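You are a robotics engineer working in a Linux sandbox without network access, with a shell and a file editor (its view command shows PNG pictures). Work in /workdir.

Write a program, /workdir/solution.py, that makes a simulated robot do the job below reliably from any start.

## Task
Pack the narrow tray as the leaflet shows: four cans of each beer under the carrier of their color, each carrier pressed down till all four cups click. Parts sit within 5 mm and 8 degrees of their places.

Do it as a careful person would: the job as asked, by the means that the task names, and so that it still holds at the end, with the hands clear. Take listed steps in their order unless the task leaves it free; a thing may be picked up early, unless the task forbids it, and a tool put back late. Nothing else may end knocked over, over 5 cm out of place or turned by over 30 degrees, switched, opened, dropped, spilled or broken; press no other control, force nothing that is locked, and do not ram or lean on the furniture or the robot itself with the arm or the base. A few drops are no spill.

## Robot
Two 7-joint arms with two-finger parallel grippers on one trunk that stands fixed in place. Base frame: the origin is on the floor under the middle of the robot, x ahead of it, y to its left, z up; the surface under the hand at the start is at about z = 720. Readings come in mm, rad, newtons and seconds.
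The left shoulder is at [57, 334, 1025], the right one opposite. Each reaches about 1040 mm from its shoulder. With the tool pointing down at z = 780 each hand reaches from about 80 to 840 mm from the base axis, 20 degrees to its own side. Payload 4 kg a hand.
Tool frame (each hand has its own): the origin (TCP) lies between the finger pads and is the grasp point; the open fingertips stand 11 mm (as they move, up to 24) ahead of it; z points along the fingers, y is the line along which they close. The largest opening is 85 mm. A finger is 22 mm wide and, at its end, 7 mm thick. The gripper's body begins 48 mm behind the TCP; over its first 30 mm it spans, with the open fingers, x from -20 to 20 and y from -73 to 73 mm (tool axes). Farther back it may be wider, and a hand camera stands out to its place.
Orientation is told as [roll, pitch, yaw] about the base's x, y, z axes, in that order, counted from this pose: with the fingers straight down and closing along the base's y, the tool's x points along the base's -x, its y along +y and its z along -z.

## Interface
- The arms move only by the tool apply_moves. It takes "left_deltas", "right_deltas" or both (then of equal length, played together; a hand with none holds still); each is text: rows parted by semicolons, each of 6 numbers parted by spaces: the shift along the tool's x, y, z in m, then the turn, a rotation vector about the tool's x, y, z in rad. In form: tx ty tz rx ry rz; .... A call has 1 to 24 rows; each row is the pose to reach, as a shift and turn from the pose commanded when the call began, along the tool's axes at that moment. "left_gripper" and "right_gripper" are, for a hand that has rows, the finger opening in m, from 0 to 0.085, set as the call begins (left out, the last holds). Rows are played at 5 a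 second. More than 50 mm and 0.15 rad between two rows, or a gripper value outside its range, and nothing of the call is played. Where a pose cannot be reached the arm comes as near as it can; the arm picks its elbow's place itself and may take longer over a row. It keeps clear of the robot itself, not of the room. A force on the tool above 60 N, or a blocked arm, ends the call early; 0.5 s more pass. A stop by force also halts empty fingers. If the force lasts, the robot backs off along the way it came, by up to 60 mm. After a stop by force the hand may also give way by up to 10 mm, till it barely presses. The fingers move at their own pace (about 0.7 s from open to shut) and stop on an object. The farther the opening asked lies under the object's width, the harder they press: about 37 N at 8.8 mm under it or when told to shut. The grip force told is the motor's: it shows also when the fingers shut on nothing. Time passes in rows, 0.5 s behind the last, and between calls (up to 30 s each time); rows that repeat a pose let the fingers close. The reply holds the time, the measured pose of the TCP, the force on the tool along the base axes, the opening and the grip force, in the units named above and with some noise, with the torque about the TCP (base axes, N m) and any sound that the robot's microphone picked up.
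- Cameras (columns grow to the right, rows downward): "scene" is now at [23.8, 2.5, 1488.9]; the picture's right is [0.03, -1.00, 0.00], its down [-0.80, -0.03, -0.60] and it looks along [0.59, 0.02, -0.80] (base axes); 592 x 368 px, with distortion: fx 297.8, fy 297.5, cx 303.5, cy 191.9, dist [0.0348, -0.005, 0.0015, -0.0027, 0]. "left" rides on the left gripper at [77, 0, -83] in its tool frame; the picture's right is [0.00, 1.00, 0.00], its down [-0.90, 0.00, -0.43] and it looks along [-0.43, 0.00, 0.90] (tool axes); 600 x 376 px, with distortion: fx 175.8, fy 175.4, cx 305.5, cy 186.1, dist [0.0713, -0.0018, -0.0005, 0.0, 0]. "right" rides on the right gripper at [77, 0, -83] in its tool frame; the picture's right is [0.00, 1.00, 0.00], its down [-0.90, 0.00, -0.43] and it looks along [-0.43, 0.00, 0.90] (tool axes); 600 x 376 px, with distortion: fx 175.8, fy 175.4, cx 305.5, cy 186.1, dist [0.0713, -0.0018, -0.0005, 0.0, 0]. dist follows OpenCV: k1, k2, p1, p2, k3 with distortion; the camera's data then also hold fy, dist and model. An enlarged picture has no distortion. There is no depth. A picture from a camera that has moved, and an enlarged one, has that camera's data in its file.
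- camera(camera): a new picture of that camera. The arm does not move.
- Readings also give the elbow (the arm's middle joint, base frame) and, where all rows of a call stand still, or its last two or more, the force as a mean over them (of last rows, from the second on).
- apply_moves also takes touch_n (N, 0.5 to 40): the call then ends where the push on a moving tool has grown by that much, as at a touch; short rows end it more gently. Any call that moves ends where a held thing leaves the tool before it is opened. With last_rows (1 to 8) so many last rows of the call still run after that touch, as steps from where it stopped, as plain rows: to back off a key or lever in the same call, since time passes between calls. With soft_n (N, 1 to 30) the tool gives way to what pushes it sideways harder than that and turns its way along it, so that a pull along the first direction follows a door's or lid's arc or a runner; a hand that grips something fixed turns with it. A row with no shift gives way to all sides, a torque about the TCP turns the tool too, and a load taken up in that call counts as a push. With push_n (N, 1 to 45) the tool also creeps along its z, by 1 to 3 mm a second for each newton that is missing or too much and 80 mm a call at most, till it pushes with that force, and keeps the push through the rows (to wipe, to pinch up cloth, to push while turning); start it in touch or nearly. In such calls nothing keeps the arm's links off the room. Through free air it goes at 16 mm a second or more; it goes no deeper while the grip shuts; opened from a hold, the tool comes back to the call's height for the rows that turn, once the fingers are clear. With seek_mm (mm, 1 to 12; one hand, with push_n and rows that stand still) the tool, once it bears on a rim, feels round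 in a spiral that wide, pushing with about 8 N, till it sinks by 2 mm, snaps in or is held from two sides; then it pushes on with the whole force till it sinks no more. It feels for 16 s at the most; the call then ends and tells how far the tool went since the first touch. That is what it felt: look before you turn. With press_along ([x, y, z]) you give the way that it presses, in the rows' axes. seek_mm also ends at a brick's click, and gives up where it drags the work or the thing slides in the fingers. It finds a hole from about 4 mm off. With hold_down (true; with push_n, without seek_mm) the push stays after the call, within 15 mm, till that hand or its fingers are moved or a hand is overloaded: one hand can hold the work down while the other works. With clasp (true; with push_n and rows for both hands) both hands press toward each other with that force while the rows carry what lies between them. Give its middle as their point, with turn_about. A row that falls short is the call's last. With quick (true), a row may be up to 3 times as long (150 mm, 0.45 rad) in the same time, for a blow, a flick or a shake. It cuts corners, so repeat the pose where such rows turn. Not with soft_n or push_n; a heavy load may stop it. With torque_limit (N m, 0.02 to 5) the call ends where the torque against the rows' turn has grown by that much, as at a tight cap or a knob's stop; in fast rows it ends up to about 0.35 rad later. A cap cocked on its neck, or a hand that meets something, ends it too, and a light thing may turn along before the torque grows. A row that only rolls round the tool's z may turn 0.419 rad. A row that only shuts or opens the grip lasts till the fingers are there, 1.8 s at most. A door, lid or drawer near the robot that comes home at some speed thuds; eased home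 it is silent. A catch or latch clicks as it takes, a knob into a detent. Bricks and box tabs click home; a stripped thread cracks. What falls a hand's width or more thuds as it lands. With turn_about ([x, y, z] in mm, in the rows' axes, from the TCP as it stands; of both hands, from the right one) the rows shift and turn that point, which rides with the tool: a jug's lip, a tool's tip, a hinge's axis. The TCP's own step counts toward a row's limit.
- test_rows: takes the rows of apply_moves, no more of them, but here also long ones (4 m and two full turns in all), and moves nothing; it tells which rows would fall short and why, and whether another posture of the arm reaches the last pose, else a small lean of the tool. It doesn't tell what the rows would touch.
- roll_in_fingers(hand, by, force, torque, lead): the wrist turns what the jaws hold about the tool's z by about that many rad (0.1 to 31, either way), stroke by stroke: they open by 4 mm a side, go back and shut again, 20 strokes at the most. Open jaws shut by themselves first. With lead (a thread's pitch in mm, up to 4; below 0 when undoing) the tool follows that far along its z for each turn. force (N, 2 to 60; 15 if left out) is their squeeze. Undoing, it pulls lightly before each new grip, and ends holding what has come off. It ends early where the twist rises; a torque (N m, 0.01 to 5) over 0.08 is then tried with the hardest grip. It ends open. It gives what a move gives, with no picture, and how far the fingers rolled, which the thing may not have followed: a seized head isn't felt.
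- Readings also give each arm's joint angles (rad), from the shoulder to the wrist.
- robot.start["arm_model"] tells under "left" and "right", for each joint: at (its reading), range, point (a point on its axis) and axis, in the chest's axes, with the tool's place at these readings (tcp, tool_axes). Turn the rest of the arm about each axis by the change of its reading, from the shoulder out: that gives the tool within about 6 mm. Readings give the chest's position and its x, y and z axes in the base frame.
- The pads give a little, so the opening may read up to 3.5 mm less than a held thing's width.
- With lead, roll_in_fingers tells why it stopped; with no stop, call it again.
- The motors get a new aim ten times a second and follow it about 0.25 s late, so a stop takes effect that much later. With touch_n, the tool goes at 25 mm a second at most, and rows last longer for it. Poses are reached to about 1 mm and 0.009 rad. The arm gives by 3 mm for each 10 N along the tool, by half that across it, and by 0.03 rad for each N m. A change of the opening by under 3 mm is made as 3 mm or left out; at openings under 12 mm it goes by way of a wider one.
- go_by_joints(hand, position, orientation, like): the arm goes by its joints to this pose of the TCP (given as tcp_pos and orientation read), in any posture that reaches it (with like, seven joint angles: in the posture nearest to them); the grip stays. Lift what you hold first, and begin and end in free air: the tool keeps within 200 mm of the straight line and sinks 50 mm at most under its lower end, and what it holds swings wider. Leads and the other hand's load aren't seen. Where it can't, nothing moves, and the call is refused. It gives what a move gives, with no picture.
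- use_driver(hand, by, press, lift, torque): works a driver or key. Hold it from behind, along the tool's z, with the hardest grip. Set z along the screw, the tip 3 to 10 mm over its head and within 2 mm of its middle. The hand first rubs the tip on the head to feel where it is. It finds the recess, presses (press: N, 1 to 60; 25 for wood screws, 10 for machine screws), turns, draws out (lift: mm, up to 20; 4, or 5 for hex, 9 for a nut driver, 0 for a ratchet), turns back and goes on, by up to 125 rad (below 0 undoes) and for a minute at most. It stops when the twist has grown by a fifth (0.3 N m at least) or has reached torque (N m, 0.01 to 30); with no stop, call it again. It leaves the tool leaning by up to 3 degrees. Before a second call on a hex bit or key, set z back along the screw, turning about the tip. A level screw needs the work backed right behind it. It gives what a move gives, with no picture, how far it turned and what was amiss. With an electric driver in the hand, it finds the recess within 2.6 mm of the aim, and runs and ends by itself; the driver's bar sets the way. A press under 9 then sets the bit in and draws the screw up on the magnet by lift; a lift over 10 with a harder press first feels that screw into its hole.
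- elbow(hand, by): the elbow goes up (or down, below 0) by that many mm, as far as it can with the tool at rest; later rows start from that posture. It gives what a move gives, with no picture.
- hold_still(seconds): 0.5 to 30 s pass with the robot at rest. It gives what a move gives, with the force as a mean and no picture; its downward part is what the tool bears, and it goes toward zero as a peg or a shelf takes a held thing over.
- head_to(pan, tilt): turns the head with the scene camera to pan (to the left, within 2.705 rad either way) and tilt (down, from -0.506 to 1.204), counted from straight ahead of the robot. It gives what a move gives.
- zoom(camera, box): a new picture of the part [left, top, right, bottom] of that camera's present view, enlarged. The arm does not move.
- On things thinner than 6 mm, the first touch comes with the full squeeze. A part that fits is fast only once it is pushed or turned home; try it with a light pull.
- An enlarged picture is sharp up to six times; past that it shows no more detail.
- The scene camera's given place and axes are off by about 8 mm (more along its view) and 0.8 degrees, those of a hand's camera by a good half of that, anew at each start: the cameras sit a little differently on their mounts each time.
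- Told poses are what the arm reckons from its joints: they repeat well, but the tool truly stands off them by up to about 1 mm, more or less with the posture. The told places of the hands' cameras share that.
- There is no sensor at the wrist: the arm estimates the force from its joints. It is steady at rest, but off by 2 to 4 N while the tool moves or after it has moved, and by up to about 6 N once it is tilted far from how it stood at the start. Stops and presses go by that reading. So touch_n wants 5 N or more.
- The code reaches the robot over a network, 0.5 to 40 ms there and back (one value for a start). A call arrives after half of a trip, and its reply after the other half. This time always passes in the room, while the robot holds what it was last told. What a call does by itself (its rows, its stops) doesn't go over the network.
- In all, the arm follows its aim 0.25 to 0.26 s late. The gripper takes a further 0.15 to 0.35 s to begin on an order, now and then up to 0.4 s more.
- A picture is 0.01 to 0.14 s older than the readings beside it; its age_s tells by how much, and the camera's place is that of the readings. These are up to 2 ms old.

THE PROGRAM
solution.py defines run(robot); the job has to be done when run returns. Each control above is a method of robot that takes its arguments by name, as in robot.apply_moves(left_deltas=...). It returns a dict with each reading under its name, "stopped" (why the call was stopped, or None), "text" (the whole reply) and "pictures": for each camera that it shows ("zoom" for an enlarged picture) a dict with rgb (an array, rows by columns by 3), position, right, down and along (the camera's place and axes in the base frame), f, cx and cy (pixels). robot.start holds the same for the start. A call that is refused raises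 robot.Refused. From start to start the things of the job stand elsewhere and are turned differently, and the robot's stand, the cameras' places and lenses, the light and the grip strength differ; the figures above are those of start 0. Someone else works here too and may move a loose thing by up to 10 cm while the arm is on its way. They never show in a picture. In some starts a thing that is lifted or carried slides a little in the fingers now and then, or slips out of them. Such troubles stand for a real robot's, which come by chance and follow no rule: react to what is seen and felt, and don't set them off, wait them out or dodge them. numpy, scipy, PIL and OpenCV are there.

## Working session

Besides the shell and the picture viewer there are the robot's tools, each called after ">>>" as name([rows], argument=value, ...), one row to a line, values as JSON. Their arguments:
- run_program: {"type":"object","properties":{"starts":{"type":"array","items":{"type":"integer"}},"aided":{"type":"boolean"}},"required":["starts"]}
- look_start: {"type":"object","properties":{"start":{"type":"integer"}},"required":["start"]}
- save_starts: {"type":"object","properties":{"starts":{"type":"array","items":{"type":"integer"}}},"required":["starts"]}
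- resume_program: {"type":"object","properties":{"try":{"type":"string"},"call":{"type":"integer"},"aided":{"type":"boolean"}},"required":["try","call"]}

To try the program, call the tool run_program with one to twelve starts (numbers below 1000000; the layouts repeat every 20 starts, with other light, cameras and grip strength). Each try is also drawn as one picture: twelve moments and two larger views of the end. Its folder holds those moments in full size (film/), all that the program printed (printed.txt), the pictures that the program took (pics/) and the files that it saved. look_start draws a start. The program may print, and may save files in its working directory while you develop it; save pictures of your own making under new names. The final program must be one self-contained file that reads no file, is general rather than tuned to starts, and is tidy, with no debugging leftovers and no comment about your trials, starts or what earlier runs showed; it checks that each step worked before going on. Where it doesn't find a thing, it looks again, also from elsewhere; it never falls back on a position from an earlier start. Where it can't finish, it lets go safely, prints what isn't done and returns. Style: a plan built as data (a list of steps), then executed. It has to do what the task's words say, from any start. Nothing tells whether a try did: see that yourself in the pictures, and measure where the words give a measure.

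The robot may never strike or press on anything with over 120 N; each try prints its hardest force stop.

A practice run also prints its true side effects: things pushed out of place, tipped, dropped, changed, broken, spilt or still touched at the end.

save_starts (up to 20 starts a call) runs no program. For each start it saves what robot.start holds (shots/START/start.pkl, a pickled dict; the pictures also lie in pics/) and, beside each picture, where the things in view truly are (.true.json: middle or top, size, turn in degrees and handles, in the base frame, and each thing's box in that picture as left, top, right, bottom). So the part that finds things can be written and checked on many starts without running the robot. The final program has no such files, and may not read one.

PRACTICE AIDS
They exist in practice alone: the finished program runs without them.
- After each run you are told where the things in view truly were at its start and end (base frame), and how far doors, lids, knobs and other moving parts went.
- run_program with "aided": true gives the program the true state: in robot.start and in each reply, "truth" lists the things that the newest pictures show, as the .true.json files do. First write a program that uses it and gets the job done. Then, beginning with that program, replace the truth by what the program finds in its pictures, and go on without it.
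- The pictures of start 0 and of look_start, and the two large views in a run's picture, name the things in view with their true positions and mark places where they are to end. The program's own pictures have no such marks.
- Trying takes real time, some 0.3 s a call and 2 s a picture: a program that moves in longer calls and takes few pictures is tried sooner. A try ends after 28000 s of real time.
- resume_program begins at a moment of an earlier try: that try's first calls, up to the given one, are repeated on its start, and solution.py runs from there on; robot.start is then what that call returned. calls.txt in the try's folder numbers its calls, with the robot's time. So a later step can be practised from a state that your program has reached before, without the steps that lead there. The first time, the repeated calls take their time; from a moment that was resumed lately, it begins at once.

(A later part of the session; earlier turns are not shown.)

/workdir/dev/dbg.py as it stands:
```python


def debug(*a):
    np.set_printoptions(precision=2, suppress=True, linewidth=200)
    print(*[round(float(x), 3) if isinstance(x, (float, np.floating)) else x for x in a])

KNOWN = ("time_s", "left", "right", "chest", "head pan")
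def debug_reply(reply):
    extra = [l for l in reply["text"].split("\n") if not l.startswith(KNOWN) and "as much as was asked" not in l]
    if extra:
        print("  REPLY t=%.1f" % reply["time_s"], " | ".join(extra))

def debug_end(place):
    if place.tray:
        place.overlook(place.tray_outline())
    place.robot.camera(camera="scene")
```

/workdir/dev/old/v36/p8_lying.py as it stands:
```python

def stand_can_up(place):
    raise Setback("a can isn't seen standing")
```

```bash
cd /workdir/dev; ls; wc -l p[0-9]_*.py; cat build.sh; cat /tmp/j.py; cat res.py e18.py; ls ../runs | tail -5
```

```text
base.py
build.sh
dbg.py
e1.py
e10.py
e11.py
e12.py
e13.py
e14.py
e15.py
e16.py
e17.py
e18.py
e2.py
e3.py
e4.py
e6.py
e7.py
e8.py
e9.py
lay.py
lib0.py
m1.py
mount0.pkl
mount0_old.pkl
old
p0_head.py
p1_view.py
p2_lid.py
p3_tray.py
p4_a_solid.py
p4_b_leaflet.py
p4_carrier.py
p4_fallen.py
p5_hand.py
p6_cell.py
p7_routes.py
p8_cans.py
p8_lying.py
p9_carriers.py
p9_plan.py
res.py
rig.py
sab.py
t1.py
t10.py
t11.py
t12.py
t13.py
t14.py
t15.py
t16.py
t17.py
t18.py
t19.py
t2.py
t20.py
t21.py
t22.py
t23.py
t24.py
t25.py
t26.py
t27.py
t28.py
t29.py
t3.py
t30.py
t31.py
t32.py
t33.py
t34.py
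t35.py
t36.py
t37.py
t38.py
t39.py
t4.py
t40.py
t41.py
t42.py
t43.py
t44.py
t45.py
t5.py
t6.py
t7.py
t8.py
t9.py
v0.py
    79 p0_head.py
   183 p1_view.py
    80 p2_lid.py
    75 p3_tray.py
    73 p4_a_solid.py
    57 p4_b_leaflet.py
    49 p4_carrier.py
    79 p4_fallen.py
   217 p5_hand.py
   354 p6_cell.py
    66 p7_routes.py
   334 p8_cans.py
   134 p8_lying.py
   203 p9_carriers.py
    76 p9_plan.py
  2059 total
#!/bin/bash
cd /workdir/dev; cat p[0-9]_*.py dbg.py "$@" > ../solution.py; python3 -c "import ast;ast.parse(open('/workdir/solution.py').read())"
START = 60

def resumed(robot, start, run_dir):
    import pickle, re
    first = pickle.load(open(f"/workdir/shots/{start}/start.pkl", "rb"))
    now = robot.start if "left_tcp_pos" in robot.start else robot.hold_still(seconds=0.5)
    robot.start = first
    place = Workplace(robot)
    lines = open(f"/workdir/runs/{run_dir}/printed.txt").read().split("\n")
    table, head, hands = eval([l for l in lines if l.startswith("CAL")][0][4:])
    place.table, place.head_mount = float(table), np.array(head)
    for hand, mount in zip(place.hands, hands):
        hand.mount, hand.reply = np.array(mount), now
        hand.aim = hand.measured_pose()
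    place.head = View(robot.camera(camera="scene")["pictures"]["scene"])
    number = lambda l: list(map(float, re.findall(r"-?\d+\.?\d*", l)))
    n = number([l for l in lines if l.startswith("survey tray")][1])
    place.tray = Frame(np.array(n[:3]), math.radians(n[3]))
    n = number([l for l in lines if l.startswith("survey cans")][0])
    place.stands = list(lifted(np.reshape(n[1:], (-1, 2)), place.lid_level))
    o = place.tray_outline()
    place.note_lids(place.cans, place.overlook(o), o.min(0)[:2] - 60, o.max(0)[:2] + 60)
    return place

def run(robot):
    place = resumed(robot, START, f"031_start{START}")
    place.calibrated = True
    print([s.what for s in execute(place, build_plan()[:5])])
    debug_end(place)
037_start64
038_start64
039_start64
040_start64
041_start64
```

```bash
cd /workdir/dev; cat p0_head.py p5_hand.py p6_cell.py
```

```text
"""Pack a mixed case: twelve cans into the tray as the leaflet shows, then a carrier on each four.

Lengths are in mm and angles in rad, in the robot's base frame unless told otherwise.
"""
import itertools
import math
from dataclasses import dataclass, replace
from typing import Callable

import cv2
import numpy as np
from scipy import ndimage, sparse
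from scipy.optimize import least_squares
from scipy.sparse.csgraph import dijkstra
from scipy.spatial.transform import Rotation

BEERS = ("blue", "white", "orange")        # from the coldest colour to the warmest
CAN_RADIUS, CAN_HEIGHT = 33.0, 156.5
RIM_RADIUS, PANEL_RADIUS, PANEL_DEPTH = 25.65, 23.15, 4.1
TRAY_INSIDE = np.array([68.5, 202.4])      # half sizes, across and along
TRAY_WALLS = np.array([3.0, 5.5])
TRAY_HEIGHT, TRAY_FLOOR, PITCH = 59.2, 3.0, 67.0
CUP_RADIUS, CUP_SHOULDER, SKIRT_RADIUS, SKIRT_DEPTH = 30.3, 1.0, 31.5, 10.0
DISC_RADIUS, RING_BORE, RING_RADIUS, RING_HEIGHT = 24.0, 13.4, 17.8, 12.1
CUP_OVER_LID, CLICK_TRAVEL = 4.6, 1.4      # a cup's top over its can's lid, and how far it sinks
RACK_SIZE, RACK_CUP_HEIGHT = np.array([66.0, 242.0]), 31.0
CORNERS = np.array([[1, 1], [-1, 1], [-1, -1], [1, -1]]) * PITCH / 2
UP = np.array([0.0, 0.0, 1.0])


def unit(angle):
    return np.stack([np.cos(angle), np.sin(angle)], -1)


def lifted(xy, z):
    xy = np.asarray(xy, float)
    return np.concatenate([xy[..., :2], np.broadcast_to(z, xy.shape[:-1])[..., None]], -1)


def norm(v):
    return np.linalg.norm(v, axis=-1)


def turned(xy, angle):
    c, s = math.cos(angle), math.sin(angle)
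    return np.asarray(xy, float) @ np.array([[c, s], [-s, c]])


def bearing(v):
    return math.atan2(v[1], v[0])


def wrapped(angle, period=2 * math.pi):
    return (angle + period / 2) % period - period / 2


@dataclass
class Frame:
    """The place and turn of a thing that lies level."""
    centre: np.ndarray
    yaw: float

    def to_base(self, xy):
        return self.centre[:2] + turned(xy, self.yaw)

    def to_own(self, xy):
        return turned(np.asarray(xy)[..., :2] - self.centre[:2], -self.yaw)

    def outside(self, xy, half_sizes):
        """How far points lie outside a box of these half sizes; below zero if they are inside."""
        return (np.abs(self.to_own(xy)) - half_sizes).max(-1)


def fitted_frame(owns, points, z):
    """The frame in which the points lie most nearly at the places `owns`."""
    owns, points = np.asarray(owns), np.asarray(points)[:, :2]
    products = (owns - owns.mean(0)).T @ (points - points.mean(0))
    yaw = math.atan2(products[0, 1] - products[1, 0], np.trace(products))
    return Frame(lifted(points.mean(0) - turned(owns.mean(0), yaw), z), yaw)

# ---------------------------------------------------------------- hands

TOOL_DOWN = np.diag([-1.0, 1.0, -1.0])


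class Setback(Exception):
    """A step didn't go as planned; it is tried again from a fresh look."""


@dataclass
class Pose:
    """A pose of the TCP; `tilt` leans the hand toward its camera, about the closing line."""
    place: np.ndarray
    yaw: float
    tilt: float = 0.0
    roll: float = 0.0

    @property
    def angles(self):
        return np.array([self.yaw, self.tilt, self.roll])

    @property
    def axes(self):
        return Rotation.from_euler("xyz", [self.roll, -self.tilt, self.yaw]).as_matrix() @ TOOL_DOWN

    def shifted(self, x=0.0, y=0.0, z=0.0):
        return replace(self, place=self.place + [x, y, z])

    def at(self, z):
        return replace(self, place=lifted(self.place, z))


def fingertip(opening):
    """How far the fingertips stand ahead of the TCP."""
    return math.sqrt(57.15 ** 2 - (opening / 2 - 5.9) ** 2) - 33.0


def gripper_boxes(opening):
    """Pads, their backs, knuckles and links as (low corner, high corner) in the tool's axes."""
    tip, half = fingertip(opening), opening / 2
    finger = np.array([[[-11, half, tip - 38], [11, half + 7.5, tip]],
                       [[-8, half + 7, tip - 38], [8, half + 14.5, tip - 6]],
                       [[-19.5, half + 1, tip - 50], [19.5, half + 16, tip - 37]],
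                       [[-14, half + 14, tip - 100], [14, half + 34, tip - 43]],
                       [[-19.5, 0, -85], [19.5, half + 8, min(-48, tip - 50)]]])
    return np.concatenate([finger, np.sort(finger * [1, -1, 1], 1)])


def gripper_outline(opening):
    """Points on the lower edges of the fingers, the camera, the gripper's base and the wrist."""
    boxes = np.r_[gripper_boxes(opening), [[[67, -16, -115], [98, 16, -83]], [[-38, -38, -150], [38, 38, -85]],
                                           [[-44, -44, -215], [90, 44, -155]]]]
    shares = np.stack(np.meshgrid([0, 0.5, 1], [0, 0.5, 1], [0.5, 1]), -1).reshape(-1, 3)
    return (boxes[:, :1] + shares * (boxes[:, 1:] - boxes[:, :1])).reshape(-1, 3)


def zoom_box(view, points, least=100):
    """The part of the view that holds the points, as a box for an enlarged picture."""
    pixels = view.project(np.reshape(points, (-1, 3)))
    pixels = np.clip(pixels[pixels[:, 0] > -9e3] if (pixels[:, 0] > -9e3).any() else pixels, 0, view.size)
    shape = view.size / view.size[0]
    half = min(max(least, *(np.ptp(pixels, axis=0) / shape)), view.size[0]) * shape / 2
    middle = np.clip((pixels.min(0) + pixels.max(0)) / 2, half, view.size - half)
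    return [int(value) for value in (*(middle - half), *(middle + half))]


def around(points, reach):
    return np.reshape(points, (-1, 1, 3)) + lifted(unit(np.arange(8) * math.pi / 4) * reach, 0.0)


class Hand:
    def __init__(self, robot, name):
        self.robot, self.name, self.side = robot, name, 1 if name == "left" else -1
        self.reply, self.load, self.snaps = robot.start, None, 0
        self.aim = self.measured_pose()
        joints = robot.start["arm_model"][name]
        shoulder, elbow, wrist = np.array(joints["point"])[[1, 3, 5]]
        self.shoulder = shoulder + robot.start["chest position"]
        self.span, self.length = norm(elbow - shoulder) + norm(wrist - elbow), norm(joints["tcp"] - wrist)
        self.mount, self.bias = np.zeros(6), np.zeros(2)
        self.lens = View(robot.start["pictures"][name])
        place, axes = self.measured()
        self.lens_on_tool = (self.lens.place - place) @ axes, axes.T @ self.lens.axes

    def reading(self, what):
        return np.array(self.reply[f"{self.name}_{what}"], float)

    def own_yaw(self, yaw):
        """A yaw as this arm's wrist gets to it."""
        return wrapped(yaw - self.side * 1.4) + self.side * 1.4

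    def measured_pose(self):
        roll, pitch, yaw = self.reading("orientation")
        return Pose(self.reading("tcp_pos"), self.own_yaw(yaw), -pitch, roll)

    def measured(self):
        here = self.measured_pose()
        return here.place, here.axes

    def to_base(self, point):
        place, axes = self.measured()
        return place + axes @ point

    def to_tool(self, point):
        place, axes = self.measured()
        return (point - place) @ axes

    def heading(self, place):
        return bearing(place - self.shoulder)

    def slack(self, pose):
        """How far, in mm, a pose lies within the arm's easy range."""
        stretch = norm(pose.place - self.length * pose.axes[:, 2] - self.shoulder)
        turn = self.side * (pose.yaw - self.heading(pose.place))
        return min(self.span - 12 - stretch, stretch - 262, 200 * (turn + 0.45), 200 * (2.7 - turn))

    def rows(self, poses, step, turn):
        rows = []
        for a, b in zip([self.aim, *poses], poses):
            count = max(1, math.ceil(max(norm(b.place - a.place) / step, norm(b.angles - a.angles) / turn)))
            rows += [Pose(a.place + (b.place - a.place) * k, *a.angles + (b.angles - a.angles) * k)
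                     for k in np.arange(1, count + 1) / count]
        return rows

    def deltas(self, rows):
        axes = self.aim.axes
        steps = [np.r_[(row.place - self.aim.place) @ axes / 1000, Rotation.from_matrix(axes.T @ row.axes).as_rotvec()]
                 for row in rows]
        return {f"{self.name}_deltas": "; ".join(" ".join(f"{value:.6f}" for value in step) for step in steps)}

    def reaches(self, *poses):
        return "fall short" not in self.robot.test_rows(**self.deltas(self.rows(poses, 500, 1.2)))["text"]

    def play(self, rows, opening=None, **options):
        """Plays the rows; gives the reason if they were stopped."""
        if opening is not None:
            options[f"{self.name}_gripper"] = opening / 1000
        self.reply = self.robot.apply_moves(**self.deltas(rows), **options)
        self.snaps += str(self.reply.get("heard")).count("snap")
        debug_reply(self.reply)
        stopped, start, end, here = self.reply["stopped"], self.aim, rows[-1], self.measured_pose()
        self.aim = here if stopped else end
        if stopped and "lies on the row's line" in stopped:
            way = (end.place - start.place) / max(norm(end.place - start.place), 1e-6)
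            self.aim = replace(end, place=start.place + way * ((here.place - start.place) @ way))
        return stopped

    def miss(self):
        """How far the tool is from its aim, a turn counted by what it does 100 mm away."""
        here = self.measured_pose()
        return max(norm(self.aim.place - here.place), 100 * norm(self.aim.angles - here.angles))

    def glide(self, rows, opening=None):
        for first in range(0, len(rows), 24):
            stopped = self.play(rows[first:first + 24], opening)
            if stopped:
                raise Setback(f"the {self.name} hand was stopped: {stopped}")

    def move(self, *poses, opening=None, step=40.0):
        """Moves through free air, and reckons on from where the tool then stands."""
        for way in (poses, poses[-1:], poses[-1:]):
            self.glide(self.rows(way, step, 0.13) + [poses[-1]], opening)
            if self.miss() < 3.5:
                self.aim = replace(self.aim, place=self.reading("tcp_pos"))
                return
            debug("short", self.reading("tcp_pos") - poses[-1].place, self.miss(), self.measured_pose().angles - self.aim.angles, self.reading("joint angles"))
            self.glide([self.aim] * 3)
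            self.aim = self.measured_pose()
        raise Setback(f"the {self.name} hand fell short of its aim")

    def swing_to(self, pose, joints):
        """Goes to a pose by the joints, in the posture nearest to the given one."""
        self.reply = self.robot.go_by_joints(hand=self.name, position=pose.place.tolist(),
                                             orientation=[0.0, -pose.tilt, pose.yaw], like=joints)
        self.aim = pose
        if self.reply["stopped"] or norm(self.reading("tcp_pos") - pose.place) > 5:
            self.aim = self.measured_pose()
            raise Setback(f"the {self.name} arm didn't get to its rest")

    def feel(self, pose, force, step=10.0):
        """Moves slowly toward a pose; tells whether something was touched on the way."""
        rows = self.rows([pose], step, 0.1)
        for first in range(0, len(rows), 24):
            stopped = self.play(rows[first:first + 24], touch_n=force)
            if stopped and "as much as was asked" not in stopped:
                raise Setback(f"the {self.name} hand was stopped: {stopped}")
            if stopped:
                return True
        return False

    def grip(self, opening):
        self.play([self.aim] * 5, opening)
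        return float(self.reading("grip_width"))

    def centre(self, point, xy, within=0.35):
        """Brings a point that rides with the tool over a place on the table."""
        for _ in range(3):
            miss = xy[:2] - self.to_base(point)[:2]
            if norm(miss) < within:
                break
            self.move(self.aim.shifted(*miss), step=10.0)

    def lens_at(self, place, axes):
        """The hand's camera as it stands when the tool has this place and these axes."""
        self.lens.told_place, self.lens.told_axes = place + axes @ self.lens_on_tool[0], axes @ self.lens_on_tool[1]
        self.lens.remount(self.mount)
        return self.lens

    def look(self, points):
        """A picture from the hand's camera, enlarged to the points."""
        place, axes = self.measured()
        box = zoom_box(self.lens_at(place, axes), points)
        view = View(self.robot.zoom(camera=self.name, box=box)["pictures"]["zoom"], self.mount)
        view.gripper = place, axes, gripper_boxes(float(self.reading("grip_width")))
        return view


# ---------------------------------------------------------------- the workplace

NOMINAL_TABLE = 720.0
TABLE_LOW, TABLE_HIGH = np.array([170.0, -700.0]), np.array([920.0, 700.0])
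TABLE_SIZE, TABLE_FROM_RACK = np.array([345.0, 600.0]), np.array([230.0, 0.0, 0.0])
EASY_JOINTS = [-1.3, 0.48, -1.4, 1.5, 0.47, 1.58, 2.65]


def adjust_cameras(sightings, mounts, z):
    """Finds the cameras' mounts and the lids' height for which all sightings of a lid agree."""
    places, owners = [], []
    for _, _, lid in sightings:
        gaps = [norm(lid.centre[:2] - place) for place in places]
        if min(gaps, default=1e9) > 40:
            places.append(lid.centre[:2])
        owners.append(int(np.argmin([norm(lid.centre[:2] - place) for place in places])))
    names = list(mounts)
    cameras = np.array([names.index(name) for name, _, _ in sightings])
    told_places = np.array([view.told_place for _, view, _ in sightings])
    told_axes = np.array([view.told_axes for _, view, _ in sightings])
    rays = np.array([(lid.centre - view.place) @ view.axes for _, view, lid in sightings])
    leeway = np.r_[np.tile([8.0] * 3 + [0.015] * 3, 3), 10.0] / 0.3
    expected = np.r_[np.zeros(18), NOMINAL_TABLE + CAN_HEIGHT]

    def misses(values):
        own = values[:18].reshape(3, 6)[cameras]
        origins = told_places + np.einsum("nij,nj->ni", told_axes, own[:, :3])
        ways = np.einsum("nij,nj->ni", told_axes, Rotation.from_rotvec(own[:, 3:]).apply(rays))
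        hits = origins + ways * ((values[18] - origins[:, 2]) / ways[:, 2])[:, None]
        return np.r_[(hits[:, :2] - values[19:].reshape(-1, 2)[owners]).ravel(), (values[:19] - expected) / leeway]

    values = np.r_[np.concatenate([mounts[name] for name in names]), z, np.ravel(places)]
    for loss, scale in (("soft_l1", 1.0), ("cauchy", 0.5)):
        values = least_squares(misses, values, loss=loss, f_scale=scale, x_scale="jac").x
    errors = norm(misses(values)[:-19].reshape(-1, 2))
    agreeing = {name: int((errors[cameras == i] < 1.0).sum()) for i, name in enumerate(names)}
    debug("adjust", len(errors), agreeing, "median", np.median(errors), "max", errors.max(), "z", values[18], values[:18].reshape(3, 6) * ([1] * 3 + [57.3] * 3))
    return dict(zip(names, values[:18].reshape(3, 6))), values[18], agreeing


class Workplace:
    """The hands, the head camera and what was last seen of the cans and the tray."""

    def __init__(self, robot):
        self.robot = robot
        self.hands = [Hand(robot, "left"), Hand(robot, "right")]
< truncated lines 344-399 >
...ach of the spots would have to the leaflet."""
        return leaflet_gaps(self.leaflet, lifted(spots, self.leaflet.centre[2])) - CAN_RADIUS

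    def shows_bare(self, view, points):
        """Which points a view shows over the table, with no can, leaflet or carrier before or behind them."""
        ground = view.at_height(points, self.table)
        bare = view.sees(points) & (self.rack.outside(ground - TABLE_FROM_RACK, TABLE_SIZE) < 0)
        for height in np.arange(0, LEAFLET_SLOPE[2], 16.0):
            bare[bare] = self.gaps(view.at_height(points[bare], self.table + height), self.lids()) > 8
        for carrier in self.carriers:
            bare &= norm(view.at_height(points, carrier.centre[2]) - carrier.centre) > 80
        return bare

    def rest_pose(self, hand):
        return Pose(np.array([400.0, hand.side * 500.0, self.table + 380]), hand.side * 0.2)

    def park(self, hand):
        """Brings an arm out of the head camera's way, in a posture with room to turn the wrist."""
        rest = self.rest_pose(hand)
        if norm(hand.aim.place - rest.place) > 5:
            if hand.aim.place[2] < self.lid_level + 55:
                hand.move(hand.aim.at(self.lid_level + 70), step=25.0)
            if hand.reaches(rest):
                hand.move(rest, step=48.0)
            elif hand.aim.place[2] < self.lid_level + 130:
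                hand.move(hand.aim.at(self.lid_level + 140))
        if norm(hand.aim.place - rest.place) > 5 or np.abs(hand.reading("joint angles") - EASY_JOINTS).max() > 0.8:
            debug("swing", hand.name, hand.aim.place, hand.reading("joint angles"))
            hand.swing_to(rest, EASY_JOINTS)

    def above(self, pose):
        """The pose from which a hand comes down to this one, clear of all standing cans."""
        return pose.at(max(pose.place[2], self.lid_level + 70))

    def make_ready(self):
        for hand in self.hands:
            hand.move(hand.aim.at(self.rest_pose(hand).place[2]), opening=WIDE_OPEN)
            self.park(hand)
        self.robot.head_to(pan=0.0, tilt=0.96)
        self.head = View(self.robot.camera(camera="scene")["pictures"]["scene"])

    def overlook(self, points):
        """An enlarged picture of these points from the head camera."""
        self.head.remount(self.head_mount)
        return View(self.robot.zoom(camera="scene", box=zoom_box(self.head, points))["pictures"]["zoom"], self.head_mount)

    def lookout(self, hand, middle, height):
        """The pose in which a hand's camera, so high above the table, has the freest view of a place."""
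        (offset, lens_axes), nearby, options = hand.lens_on_tool, around(middle, 50)[0], []
        for tilt, turn in itertools.product((-0.45, -0.2, 0.0, 0.25, 0.5), (0.2, 1.3, 2.3)):
            pose = Pose(middle, hand.heading(middle) + hand.side * turn, tilt)
            sight = pose.axes @ lens_axes[:, 2]
            pose.place = middle + sight * (self.table + height - middle[2]) / sight[2] - pose.axes @ offset
            free = hand.lens_at(pose.place, pose.axes).sees(nearby, self.lids()).mean()
            roomy = self.gaps(pose.place + gripper_outline(WIDE_OPEN) @ pose.axes.T, self.lids()).min() > 25
            if roomy and hand.slack(pose) > 5 and hand.side * pose.place[1] > -120:
                options.append((0.3 * tilt + 0.03 * turn - free, pose))
        return next((pose for _, pose in sorted(options, key=lambda option: option[0]) if hand.reaches(pose)), None)

    def hand_views(self, points, height=430.0):
        """Pictures of these points from each hand that gets to look at them, the nearer hand first."""
        middle = np.reshape(points, (-1, 3)).mean(0)
        for hand in sorted(self.hands, key=lambda hand: -hand.side * middle[1]):
            pose = self.lookout(hand, middle, height)
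            if pose:
                hand.move(self.above(pose), pose, step=48.0)
                view = hand.look(points)
                self.park(hand)
                yield view

    def views(self, points):
        """Pictures of these points: from the head and, as long as more are asked for, from the hands."""
        yield self.overlook(points)
        yield from self.hand_views(points)

    def sweep(self, z):
        """Enlarged pictures that cover the whole table, each with its box."""
        size = (TABLE_HIGH - TABLE_LOW) / (2, 3)
        for cell in np.ndindex(2, 3):
            low, high = TABLE_LOW + size * cell - 35, TABLE_LOW + size * cell + size + 35
            yield self.overlook(level_grid(low, high + 1, 20.0, z)), low, high

    def note_lids(self, found, view, low, high):
        """Adds the view's lids to those found; a lid in the tray stands higher by the tray's floor."""
        for lid in find_lids(view, low, high, self.lid_level):
            if self.in_tray(lid.centre):
                lid.centre = view.at_height(lid.centre, self.lid_level + TRAY_FLOOR)
            if all(norm(lid.centre - other.centre) > 40 for other in found):
                found.append(lid)

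    def calibration_poses(self, hand, middle):
        offset, lens_axes = hand.lens_on_tool
        for turn, tilt, distance in ((-0.45, 0, 240), (0.2, 0.45, 260), (0.8, 0, 300), (1.4, -0.4, 240),
                                     (1.6, 0.4, 260), (2.0, 0, 220), (2.55, 0, 280)):
            pose = Pose(middle, hand.heading(middle) + hand.side * turn, tilt)
            pose.place = middle - pose.axes @ (offset + distance * lens_axes[:, 2])
            if hand.slack(pose) > 0:
                yield pose

    def calibrate(self):
        """Looks at the standing cans from many sides to learn how each camera truly sits."""
        self.make_ready()
        self.cans = []
        for view, low, high in self.sweep(self.lid_level):
            self.note_lids(self.cans, view, low, high)
        views = []
        for hand in self.hands:
            own = np.array([lid for lid in self.lids() if hand.side * (lid[1] - np.mean(self.lids(), 0)[1]) > 0])
            if len(own) < 3:
                raise Setback(f"too few cans are seen on the {hand.name}")
            middle = own.mean(0)
            nearest = own[np.argsort(norm(own - middle))[:5]]
            views.append(("scene", self.overlook(around(own, 50))))
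            for pose in self.calibration_poses(hand, middle):
                if hand.reaches(pose):
                    hand.move(pose)
                    debug('cal pose', pose.place, pose.yaw, pose.tilt, hand.reading('joint angles'))
                    views.append((hand.name, hand.look(around(nearest, 40))))
            self.park(hand)
        mounts, z = {name: np.zeros(6) for name in ("left", "right", "scene")}, self.lid_level
        low, high = np.min(self.lids(), 0)[:2] - 70, np.max(self.lids(), 0)[:2] + 70
        for _ in range(2):
            sightings = [(name, view, lid) for name, view in views for lid in find_lids(view, low, high, z, 0.85)]
            mounts, z, agreeing = adjust_cameras(sightings, mounts, z)
            for name, view in views:
                view.remount(mounts[name])
        if min(agreeing.values()) < 7:
            raise Setback("the cameras' views of the cans don't agree")
        self.table, self.head_mount = z - CAN_HEIGHT, mounts["scene"]
        for hand in self.hands:
            hand.mount = mounts[hand.name]
        self.calibrated = True
        debug("CAL", (self.table, self.head_mount.tolist(), [h.mount.tolist() for h in self.hands]))

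    def tray_outline(self):
        corners = self.tray.to_base(np.sign(CORNERS) * (TRAY_INSIDE + 20))
        return np.r_[lifted(corners, self.tray.centre[2] - 15), lifted(corners, self.lid_level + 10)]

    def search_tray(self, packed):
        """Finds the tray anywhere on the table: by the cans in it, or by its rim while they are few."""
        rim, low, high = self.table + TRAY_HEIGHT, np.array([340.0, -260.0]), np.array([760.0, 260.0])
        view = self.overlook(level_grid(low - (80, 200), high + (80, 200), 20.0, rim))
        lids = [lid.centre for lid in find_lids(view, TABLE_LOW, TABLE_HIGH, self.lid_level + TRAY_FLOOR)]
        if len(packed) > 2 and len(lids) > 2:
            self.tray = follow_cans(self.tray, packed, lids)
        else:
            self.tray = find_tray(view, low, high, rim, lids)
            middle = self.tray.centre[:2]
            self.tray = find_tray(self.overlook(self.tray_outline()), middle - 40, middle + 40, rim, lids)

    def survey_tray(self):
        """Finds the tray anew, helped by the places of the packed cans in it; gives the cans seen in it."""
        known, packed = self.tray, self.in_tray_axes(self.packed())
        for attempt, helping in enumerate((packed, packed, [])):
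            if attempt or not known:
                self.search_tray(helping)
            outline, found = self.tray_outline(), []
            view = self.overlook(outline)
            self.note_lids(found, view, outline.min(0)[:2] - 60, outline.max(0)[:2] + 60)
            lids = [can.centre for can in found]
            shown = [own for own in helping if can_gaps(self.tray.to_base(own), lids) < 9 - 2 * CAN_RADIUS]
            tray, share = fit_tray(view, self.tray, lids, shown if len(shown) > len(helping) / 3 else helping, 8.0)
            debug("survey tray", tray.centre, math.degrees(tray.yaw), share)
            if share > 0.62:
                shift = norm(tray.centre - self.tray.centre) + abs(tray.yaw - self.tray.yaw) * TRAY_INSIDE[1]
                self.tray = tray if shift > 1.0 or not helping else self.tray
                debug("  packed", " ".join("%s%s" % (c.colour[0], (lambda o: o - (np.floor(o / PITCH) + 0.5) * PITCH)(self.tray.to_own(c.centre)).round(1)) for c in sorted(found, key=lambda c: -c.centre[1]) if self.in_tray(c.centre)))
                return [can for can in found if self.in_tray(can.centre)]
            self.tray = known
        raise Setback("the tray isn't seen")

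    def survey_cans(self):
        found = self.survey_tray()
        for side in (1, -1):
            loose = [lid for lid in self.lids() if not self.in_tray(lid) and side * self.tray.to_own(lid)[1] > 0]
            if loose:
                points = around(loose, 60).reshape(-1, 3)
                self.note_lids(found, self.overlook(points), points.min(0)[:2], points.max(0)[:2])
        if len(found) < 12:
            for view, low, high in self.sweep(self.lid_level):
                self.note_lids(found, view, low, high)
        self.cans = found
        self.stands += [lid for lid in self.lids() if not self.in_tray(lid)
                        and all(norm(lid - stand) > 20 for stand in self.stands)]
        debug("survey cans", len(found), " ".join("%s%s" % (c.colour[0], c.centre[:2].round()) for c in found if not self.in_tray(c.centre)))

    def survey_full_tray(self):
        """Follows the full tray, whose rim is mostly hidden, by the bare lids and the pressed cups."""
        outline, z = around(self.tray_outline(), 40).reshape(-1, 3), self.lid_level + TRAY_FLOOR
        tops = [lid.centre for lid in find_lids(self.overlook(outline), outline.min(0) - 60, outline.max(0) + 60, z)]
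        covered = []
        for carrier in self.carriers:
            if self.snaps[self.beers.index(carrier.colour)]:
                tops += list(self.head.at_height(carrier.to_base(lifted(CORNERS, 0.0)), z + CUP_OVER_LID - CLICK_TRAVEL))
            elif carrier.centre[2] > z:
                covered.append(carrier.colour)
        if len(tops) < 3:
            raise Setback("the packed cans aren't seen")
        owns, tops = np.array(self.in_tray_axes(self.cans)), lifted(tops, z)
        telling = [own for own, can in zip(owns, self.cans) if can.colour not in covered]
        for tray in (self.tray, follow_cans(self.tray, telling, tops)):
            gaps = norm(tray.to_base(owns)[:, None] - tops[:, :2])
            shown, nearest = gaps.min(1) < 6, tops[gaps.argmin(1)]
            if shown.sum() > max(2, 0.9 * len(tops)):
                self.tray = fitted_frame(owns[shown], nearest[shown], tray.centre[2])
                for can, own, top, seen in zip(self.cans, owns, nearest, shown):
                    can.centre = top if seen else lifted(self.tray.to_base(own), z)
                debug("survey full", self.tray.centre, math.degrees(self.tray.yaw), shown.sum(), " ".join("%s%s" % (c.colour[0], (lambda o: o - (np.floor(o / PITCH) + 0.5) * PITCH)(self.tray.to_own(c.centre)).round(1)) for c in sorted(self.cans, key=lambda c: -c.centre[1])))
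                return
        raise Setback("the packed cans don't stand as they did")

    def survey_carriers(self):
        """Finds the carriers in front of the tray and on top of the cans, level ones first."""
        found, middle = {}, self.tray.centre[:2]
        boxes = [(middle - (350, 400), middle + (-20, 400), self.table + RACK_CUP_HEIGHT)]
        if self.rack:
            boxes += [(middle - (180, 310), middle + (180, 310), self.lid_level + TRAY_FLOOR + CUP_OVER_LID)]
        views = [(self.overlook(level_grid(low, high, 20.0, z)), low, high, z) for low, high, z in boxes]
        for leans, view in itertools.product(((0.0,), (0.15, 0.3), (0.45, 0.6)), views):
            if sum(carrier.share > 0.72 for carrier in found.values()) < 3:
                for carrier in find_carriers(*view, self.lids(), leans):
                    found[carrier.colour] = max(carrier, found.get(carrier.colour, carrier), key=lambda fit: fit.share)
        self.carriers = list(found.values())
        debug("survey carriers", " ".join("%s%s yaw %.1f lean %.1f %.2f" % (c.colour[0], c.centre.round(1), math.degrees(c.yaw), math.degrees(c.lean), c.share) for c in self.carriers))
        if not self.rack:
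            if len(self.carriers) < 2:
                raise Setback("the carriers aren't seen")
            centres = [self.head.at_height(carrier.centre, self.table + RACK_CUP_HEIGHT) for carrier in self.carriers]
            self.rack = Frame(np.mean(centres, 0), 0.0)

    def read_leaflet(self):
        """Finds the leaflet, and reads from it in which order the beers are to stand."""
        for view in self.views(self.tray.centre + list(itertools.product((50, 450), (-400, 400), (-60, 220)))):
            self.leaflet = find_leaflet(view, self.tray, self.lids())
            self.beers = read_beers(view, self.leaflet, self.lids())
            debug("LEAFLET", self.leaflet.centre, math.degrees(self.leaflet.yaw), self.leaflet.share, self.beers)
            if self.beers:
                return
        raise Setback("the leaflet can't be read")

    def survey(self):
        """With the hands out of the way, finds the things on the table anew."""
        for hand in self.hands:
            self.park(hand)
        if len(self.packed()) == 12:
            self.survey_carriers()
            self.survey_full_tray()
        else:
            self.survey_cans()
            if not self.rack or len(self.packed()) == 12:
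                self.survey_carriers()
        self.surveyed = True
```

>>> resume_program(try="036_start60", call=182)

```text
start 60: the program ran to its end; ended at 579 s after 340 calls; force stops 0; side effects: none; picture: runs/042_start60/film.png
truly, at the start (base frame, mm): 
truly, at the end (base frame, mm): 
 ] 3.029 0.843
  packed b[-23.5  10.6]
survey cans 11 o[527. 281.] b[397. 303.] b[572. 429.] w[630. 305.] w[388. 435.] o[735. 371.] b[ 421. -383.] o[ 679. -285.] w[ 682. -406.] w[ 560. -272.]
 fallen guess -1 [ 514.  -320.   753.1] [-0.87  0.5   0.  ] 0.334
  fallen fit None
Setback while trying to have all twelve cans standing: a can is missing
survey tray [580.76   8.   779.3 ] 3.029 0.863
  packed b[-23.5  10.6]
survey cans 11 o[527. 281.] b[397. 303.] b[572. 429.] w[630. 305.] o[735. 371.] w[388. 435.] b[ 421. -383.] o[ 679. -285.] w[ 682. -406.] w[ 560. -272.]
 fallen guess -1 [ 514.  -320.   753.1] [-0.87  0.5   0.  ] 0.352
  fallen fit (array([ 516.15, -323.34,  753.35]), array([ 0.89, -0.46,  0.01]), np.float64(0.6234309623430963))
Setback while trying to have all twelve cans standing: a can is missing
survey tray [580.76   8.02 779.3 ] 3.03 0.833
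  packed b[-23.5  10.6]
survey cans 11 o[527. 281.] b[397. 303.] b[572. 429.] w[630. 305.] o[735. 371.] w[388. 435.] o[ 679. -285.] b[ 421. -383.] w[ 682. -406.] w[ 560. -272.]
 fallen guess -1 [ 514.  -320.   753.1] [-0.87  0.5   0.  ] 0.333
  fallen fit (array([ 516.44, -323.38,  753.51]), array([ 0.89, -0.46,  0.01]), np.float64(0.6401673640167364))
Setback while trying to have all twelve cans standing: a can is missing
survey tray [580.75   8.02 779.3 ] 3.032 0.814
  packed b[-23.5  10.6]
survey cans 11 o[527. 281.] b[397. 303.] b[572. 429.] w[630. 305.] w[388. 435.] o[735. 371.] o[ 679. -285.] b[ 421. -383.] w[ 682. -406.] w[ 560. -272.]
 fallen guess -1 [ 518.  -324.   753.1] [-0.87  0.5   0.  ] 0.337
  fallen fit (array([ 516.43, -323.57,  753.98]), array([ 0.89, -0.46,  0.01]), np.float64(0.6244725738396625))
Setback while trying to have all twelve cans standing: a can is missing
survey tray [580.75   8.   779.3 ] 3.028 0.843
  packed b[-23.5  10.6]
survey cans 11 o[527. 281.] b[397. 303.] b[572. 429.] w[630. 305.] o[735. 371.] w[388. 435.] o[ 679. -285.] b[ 421. -383.] w[ 682. -406.] w[ 560. -272.]
 fallen guess -1 [ 514.  -320.   753.1] [-0.87  0.5   0.  ] 0.34
  fallen fit (array([ 516.24, -323.36,  753.74]), array([ 0.89, -0.46,  0.  ]), np.float64(0.6652719665271967))
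Setback while trying to have all twelve cans standing: a can is missing
survey tray [580.75   7.99 779.3 ] 3.027 0.863
  packed b[-23.5  10.6]
survey cans 11 o[527. 281.] b[397. 303.] b[572. 429.] w[630. 305.] o[735. 371.] w[388. 435.] o[ 679. -285.] b[ 421. -383.] w[ 682. -406.] w[ 560. -272.]
['have all twelve cans standing']
```

```bash
cd /workdir/dev; sed -n 40,108p p6_cell.py; cat p7_routes.py p8_lying.py
```

```text
class Workplace:
    """The hands, the head camera and what was last seen of the cans and the tray."""

    def __init__(self, robot):
        self.robot = robot
        self.hands = [Hand(robot, "left"), Hand(robot, "right")]
        self.table, self.head_mount, self.head = NOMINAL_TABLE, np.zeros(6), None
        self.cans, self.carriers, self.stands, self.beers = [], [], [], []
        self.tray, self.rack, self.leaflet = None, None, None
        self.calibrated, self.surveyed, self.snaps = False, False, [0, 0, 0]

    @property
    def lid_level(self):
        return self.table + CAN_HEIGHT

    def lids(self, without=None):
        return [can.centre for can in self.cans if can is not without]

    def in_tray(self, point):
        return self.tray is not None and bool(np.all(np.abs(self.tray.to_own(point)) < TRAY_INSIDE))

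    def slot(self, column, row):
        """Where a packed can's lid belongs; columns count from the left, rows from the back."""
        return lifted(self.tray.to_base(np.array([0.5 - row, 2.5 - column]) * PITCH), self.lid_level + TRAY_FLOOR)

    def seated(self, column, row):
        """The can that stands rightly in a slot, or None. While a slot beside it is still to be
        filled, it has to stand the more exactly."""
        beside = np.array([self.slot(column, 1 - row), self.slot(min(column + 1, 5), row)])
        tolerance = 5.0 if np.all(can_gaps(beside, self.lids()) < -50) else 3.0
        return next((can for can in self.cans if can.colour == self.beers[column // 2]
                     and norm(can.centre - self.slot(column, row)) < tolerance), None)

    def packed(self, without=None):
        """The cans that stand rightly in the tray."""
        cans = [self.seated(*slot) for slot in np.ndindex(6, 2)] if self.beers else []
        return [can for can in cans if can and can is not without]

    def in_tray_axes(self, cans):
        return [self.tray.to_own(can.centre) for can in cans]

    def bounds(self, *points):
        """The part of the table that is known from where things have stood on it."""
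        known = np.array([point[:2] for point in (*self.stands, *points, *self.tray_outline())])
        return known.min(0) - (25, 45), known.max(0) + 45

    def gaps(self, points, lids):
        """How far points lie from the leaflet and from the standing cans under these lids."""
        offsets = points[..., None, :] - np.reshape(lids, (-1, 3))
        radii = np.interp(offsets[..., 2], [-14, -4], [CAN_RADIUS, 27.5])
        from_cans = np.maximum(norm(offsets[..., :2]) - radii, offsets[..., 2]).min(-1, initial=100)
        return np.minimum(from_cans, leaflet_gaps(self.leaflet, points))

    def low_gaps(self, points):
        """How far points lie from the tray's walls and from the rack with its carriers."""
        heights = points[..., 2] - self.table
        from_walls = np.maximum(-self.tray.outside(points, TRAY_INSIDE), self.tray.outside(points, TRAY_INSIDE + TRAY_WALLS))
        from_rack = np.maximum(self.rack.outside(points, RACK_SIZE), heights - RACK_CUP_HEIGHT - RING_HEIGHT)
        return np.minimum(np.maximum(from_walls, heights - TRAY_HEIGHT), from_rack)

    def leaflet_gaps(self, spots):
        """The gap that a can at each of the spots would have to the leaflet."""
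        return leaflet_gaps(self.leaflet, lifted(spots, self.leaflet.centre[2])) - CAN_RADIUS

    def shows_bare(self, view, points):
        """Which points a view shows over the table, with no can, leaflet or carrier before or behind them."""
        ground = view.at_height(points, self.table)

# ---------------------------------------------------------------- routes

LOW_RISE, HIGH_RISE = TRAY_HEIGHT + 14, CAN_HEIGHT + 24
CELL, LEAST_GAP, EASY_GAP = 5.0, 8.0, 28.0


def can_gaps(points, lids):
    """The gap that a can at each of the points would have to the nearest standing can."""
    if not len(lids):
        return np.full(points.shape[:-1], 100.0)
    return norm(points[..., None, :2] - np.asarray(lids)[:, :2]).min(-1) - 2 * CAN_RADIUS


def distances(path):
    return np.r_[0, np.cumsum(norm(np.diff(path, axis=0)))]


def along(path, lengths):
    return np.stack([np.interp(lengths, distances(path), axis) for axis in path.T], -1)


class Routes:
    """The ways from one place to all others for a can that is carried low, between the standing
    cans and mostly over level ground, so that it lands on its foot if it slips."""

    def __init__(self, place, start, others):
        self.start, self.others = start[:2], others
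        low, high = place.bounds(start)
        self.low = self.start - np.ceil((self.start - low) / CELL) * CELL
        self.cells = level_grid(self.low, high + CELL, CELL, 0.0)[..., :2]
        gaps = np.minimum(can_gaps(self.cells, others), place.leaflet_gaps(self.cells))
        tolls = 1 + 3 * (place.low_gaps(lifted(self.cells, place.table)) < CAN_RADIUS - 2)
        tolls = tolls + 8 * np.clip(1 - gaps / EASY_GAP, 0, 1) ** 2 + 40 * np.clip(1 - gaps / LEAST_GAP, 0, 2)
        tolls[gaps < -5] = np.inf
        index, links = np.arange(tolls.size).reshape(tolls.shape), []
        for i, j in ((0, 1), (1, 0), (1, 1), (1, -1), (1, 2), (1, -2), (2, 1), (2, -1)):
            here = index[:len(index) - i, max(-j, 0):index.shape[1] - max(j, 0)].ravel()
            there = here + i * index.shape[1] + j
            links.append(np.c_[(tolls.flat[here] + tolls.flat[there]) / 2 * math.hypot(i, j) * CELL, here, there])
        links = np.concatenate(links)
        weights, here, there = links[np.isfinite(links[:, 0])].T
        graph = sparse.csr_matrix((weights, (here.astype(int), there.astype(int))), (tolls.size,) * 2)
        self.costs, self.sources = dijkstra(graph, False, self.index(start), True)

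    def index(self, point):
        cell = np.rint((point[:2] - self.low) / CELL).astype(int)
        return np.ravel_multi_index(cell, self.cells.shape[:2], mode="clip")

    def cost(self, goal):
        return self.costs[self.index(goal)]

    def path(self, goal):
        """The way to a goal as points in the plane, or None if there is no room for one."""
        trail = [self.index(goal)]
        if not np.isfinite(self.costs[trail[0]]):
            return None
        while self.sources[trail[-1]] >= 0:
            trail.append(self.sources[trail[-1]])
        path = self.cells.reshape(-1, 2)[trail[::-1]]
        lengths = np.arange(0, distances(path)[-1] + 1, 3.0)
        path = ndimage.gaussian_filter1d(along(path, lengths), 2, axis=0, mode="nearest")
        path = path[(norm(path - self.start) > 20) & (norm(path - goal[:2]) > 20)]
        if can_gaps(path, self.others).min(initial=100) < LEAST_GAP:
            return None
        return np.r_[[self.start], path, [goal[:2]]]


# ---------------------------------------------------------------- standing a fallen can up

GENTLE_GRIP, NECK_HOLD = 62.5, 30.0
ROLL_STROKE, ROLL_PUSH = 22.0, 12.0


def sight_fallen_can(place, view, near):
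    guesses = guess_fallen_cans(view, near[:2] - 150, near[:2] + 150, place.table, place.shows_bare)
    return best_fit(fit_fallen_can(view, guess, place.table, place.lids()) for guess in guesses)


def find_fallen_can(place):
    """Looks the table over, from the head and then from the hands, for a can that doesn't stand."""
    for side in (0, 1, -1):
        middle = place.tray.centre + (0, 330 * side, 0)
        for overview in place.hand_views(around(middle, 500)) if side else [place.overlook(around(middle, 600))]:
            for guess in guess_fallen_cans(overview, TABLE_LOW, TABLE_HIGH, place.table, place.shows_bare):
                debug(" fallen guess", side, guess.centre, guess.axes[:, 2], guess.share)
                for view in place.hand_views(around(guess.centre, 160), 350.0):
                    can = sight_fallen_can(place, view, guess.centre)
                    if can:
                        return can
    raise Setback("a can is missing")


def raising_arc(can, leans, slide):
    """Where a point near a fallen can's lid goes as the can is raised through these leans on the edge of
    its foot, which is dragged along by `slide` at first."""
    arm = CAN_HEIGHT / 2 - NECK_HOLD
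    hold = [0, arm] - CAN_PROFILE[:3]
    heights = (np.outer(np.cos(leans), hold[:, 1]) - np.outer(np.sin(leans), hold[:, 0])).max(1)
    ahead = np.sin(leans) * hold[0, 1] + np.cos(leans) * hold[0, 0] + slide * np.minimum(2 - 2 * leans / leans[0], 1)
    return can.to_base(arm * UP) + lifted(np.outer(ahead - ahead[0], unit(bearing(can.axes[:, 2]))), heights - heights[0])


def free_gap(place, points):
    return min(place.gaps(points, place.lids()).min(), place.low_gaps(points).min())


def plan_raisings(place, can):
    """Ways to raise a fallen can, as (cost, hand, opening, poses). The wrist turns with the can as far as
    it may; the rest the can pivots between the fingers at first, while its weight makes it do so."""
    options, way, leans = [], bearing(can.axes[:, 2]), np.linspace(can.lean, 0, 10)
    for slide in (50, 25, 0) if can.lean > 1.2 else (0, 20):
        arc = raising_arc(can, leans, slide)
        if free_gap(place, lifted(arc[-1:], place.table + 20)) < CAN_RADIUS + 1 or can.lean > 1.7:
            continue
        for hand, facing, opening in itertools.product(place.hands, (1, -1), (WIDE_OPEN, JUST_OPEN)):
            yaw, outline = hand.own_yaw(way + math.pi * (facing < 0)), gripper_outline(opening)
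            for swing, last in itertools.product(np.radians([90, 75, 60, 45, 32]), np.radians([55, 45, 32, 18])):
                poses = [Pose(point, yaw, facing * (last - min(lean, swing))) for point, lean in zip(arc, leans)]
                slack = min(map(hand.slack, [place.above(poses[0]), *poses])) if swing - last < 0.8 else 0
                gap = min(free_gap(place, pose.place + outline @ pose.axes.T) for pose in poses) if slack > 0 else 0
                if gap > 1.5:
                    cost = max(0, can.lean - swing) + 0.5 * abs(last - 0.75) + 0.2 * (opening < WIDE_OPEN)
                    options.append((cost + max(0, 10 - gap) / 15 + max(0, 30 - slack) / 40, hand, opening, poses))
    return sorted(options, key=lambda option: option[0])


def raise_can(place, hand, opening, poses):
    standing = len(place.cans)
    hand.move(place.above(poses[0]), poses[0].shifted(z=55), opening=opening)
    if hand.feel(poses[0], 8.0, 5.0):
        raise Setback("the fingers met something on the way down to the fallen can")
    try:
        if abs(hand.grip(GENTLE_GRIP) - 2 * CAN_RADIUS) > 3:
            raise Setback("the fingers didn't close on the fallen can")
        hand.glide(hand.rows(poses[1:], 10.0, 0.09))
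        touched = hand.feel(hand.aim.shifted(z=-12), 6.0, 1.5)
        debug(" raised", touched, hand.aim.place - poses[-1].place, hand.reading("grip_width"), hand.reading("grasp_force"))
    finally:
        hand.grip(opening)
    hand.move(place.above(hand.aim), step=12.0)
    place.survey()
    if len(place.cans) <= standing:
        raise Setback("the fallen can didn't stay standing")


def roll_can(place, can, way):
    """Rolls a lying can sideways by one stroke of the shut fingertips over its top."""
    stations = can.to_base(np.outer([0, -40, 35], UP)) + CAN_RADIUS * UP
    start = max(stations, key=lambda station: min(50, can_gaps(station, place.lids()))) - way * ROLL_STROKE / 2

    def poses_for(yaw, tilt):
        touch = tip_pose(start, 0, yaw, tilt)
        return [touch, touch.shifted(*2 * ROLL_STROKE * way), place.above(touch)]

    hand, (touch, _, above) = easiest_way(place, poses_for, 0.0)
    debug("roll", hand.name, way, np.degrees(touch.angles))
    hand.move(above, touch.shifted(z=25), opening=0.0)
    if not hand.feel(touch.shifted(z=-10), 7.0, 2.5) or hand.aim.place[2] > touch.place[2] + 8:
        raise Setback("the fingertips didn't meet the fallen can's top")
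    debug(" touched", hand.aim.place - touch.place)
    rows = [hand.aim] * 3 + hand.rows([hand.aim.shifted(*2 * ROLL_STROKE * way)], 2.5, 0.1)
    hand.play(rows, push_n=ROLL_PUSH, press_along=(-UP @ hand.aim.axes).tolist())
    hand.aim = hand.measured_pose()
    debug(" rolled", hand.aim.place - touch.place, hand.reading("contact_force"))
    hand.move(hand.aim.shifted(z=20), step=5.0)
    hand.move(place.above(hand.aim))
    rolled = sight_fallen_can(place, hand.look(around(can.centre, 160)), can.centre)
    place.survey()
    if rolled and (rolled.centre - can.centre) @ way < 5:
        raise Setback("the fallen can didn't roll")


def way_to_roll(place, can):
    """The side to which a few strokes would roll a lying can to where it can be raised, or None."""
    across = np.cross(can.axes[:, 2], UP)
    ways = [across, -across] if abs(can.axes[2, 2]) < 0.1 else []
    for strokes in (1, 2, 3, 4):
        body = can.to_base(np.outer(np.linspace(-45, 45, 7), UP))
        ways = [way for way in ways if free_gap(place, body + strokes * ROLL_STROKE * way) > CAN_RADIUS - 4]
        for way in ways:
            if plan_raisings(place, can.nudged(strokes * ROLL_STROKE * way)):
                return way
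    return None


def stand_can_up(place):
    """Makes one move toward standing up a can that has fallen: raises it, rolls it to where there is
    room for that, or takes the nearest standing can out of the way."""
    can = find_fallen_can(place)
    for _, hand, opening, poses in plan_raisings(place, can)[:25]:
        if hand.reaches(place.above(poses[0]), *poses[::3]):
            debug("raise", hand.name, opening, np.degrees(poses[0].angles), np.degrees(poses[-1].angles), poses[-1].place)
            return raise_can(place, hand, opening, poses)
    way = way_to_roll(place, can)
    if way is not None:
        return roll_can(place, can, way)
    body = lifted(can.to_base(np.outer([-45, 0, 45], UP)), place.lid_level)
    nearest = min(place.cans, key=lambda other: norm(other.centre - body[-1]))
    move_can(place, plan_aside(place, nearest, around(body, 50).reshape(-1, 3), list(body)))
```

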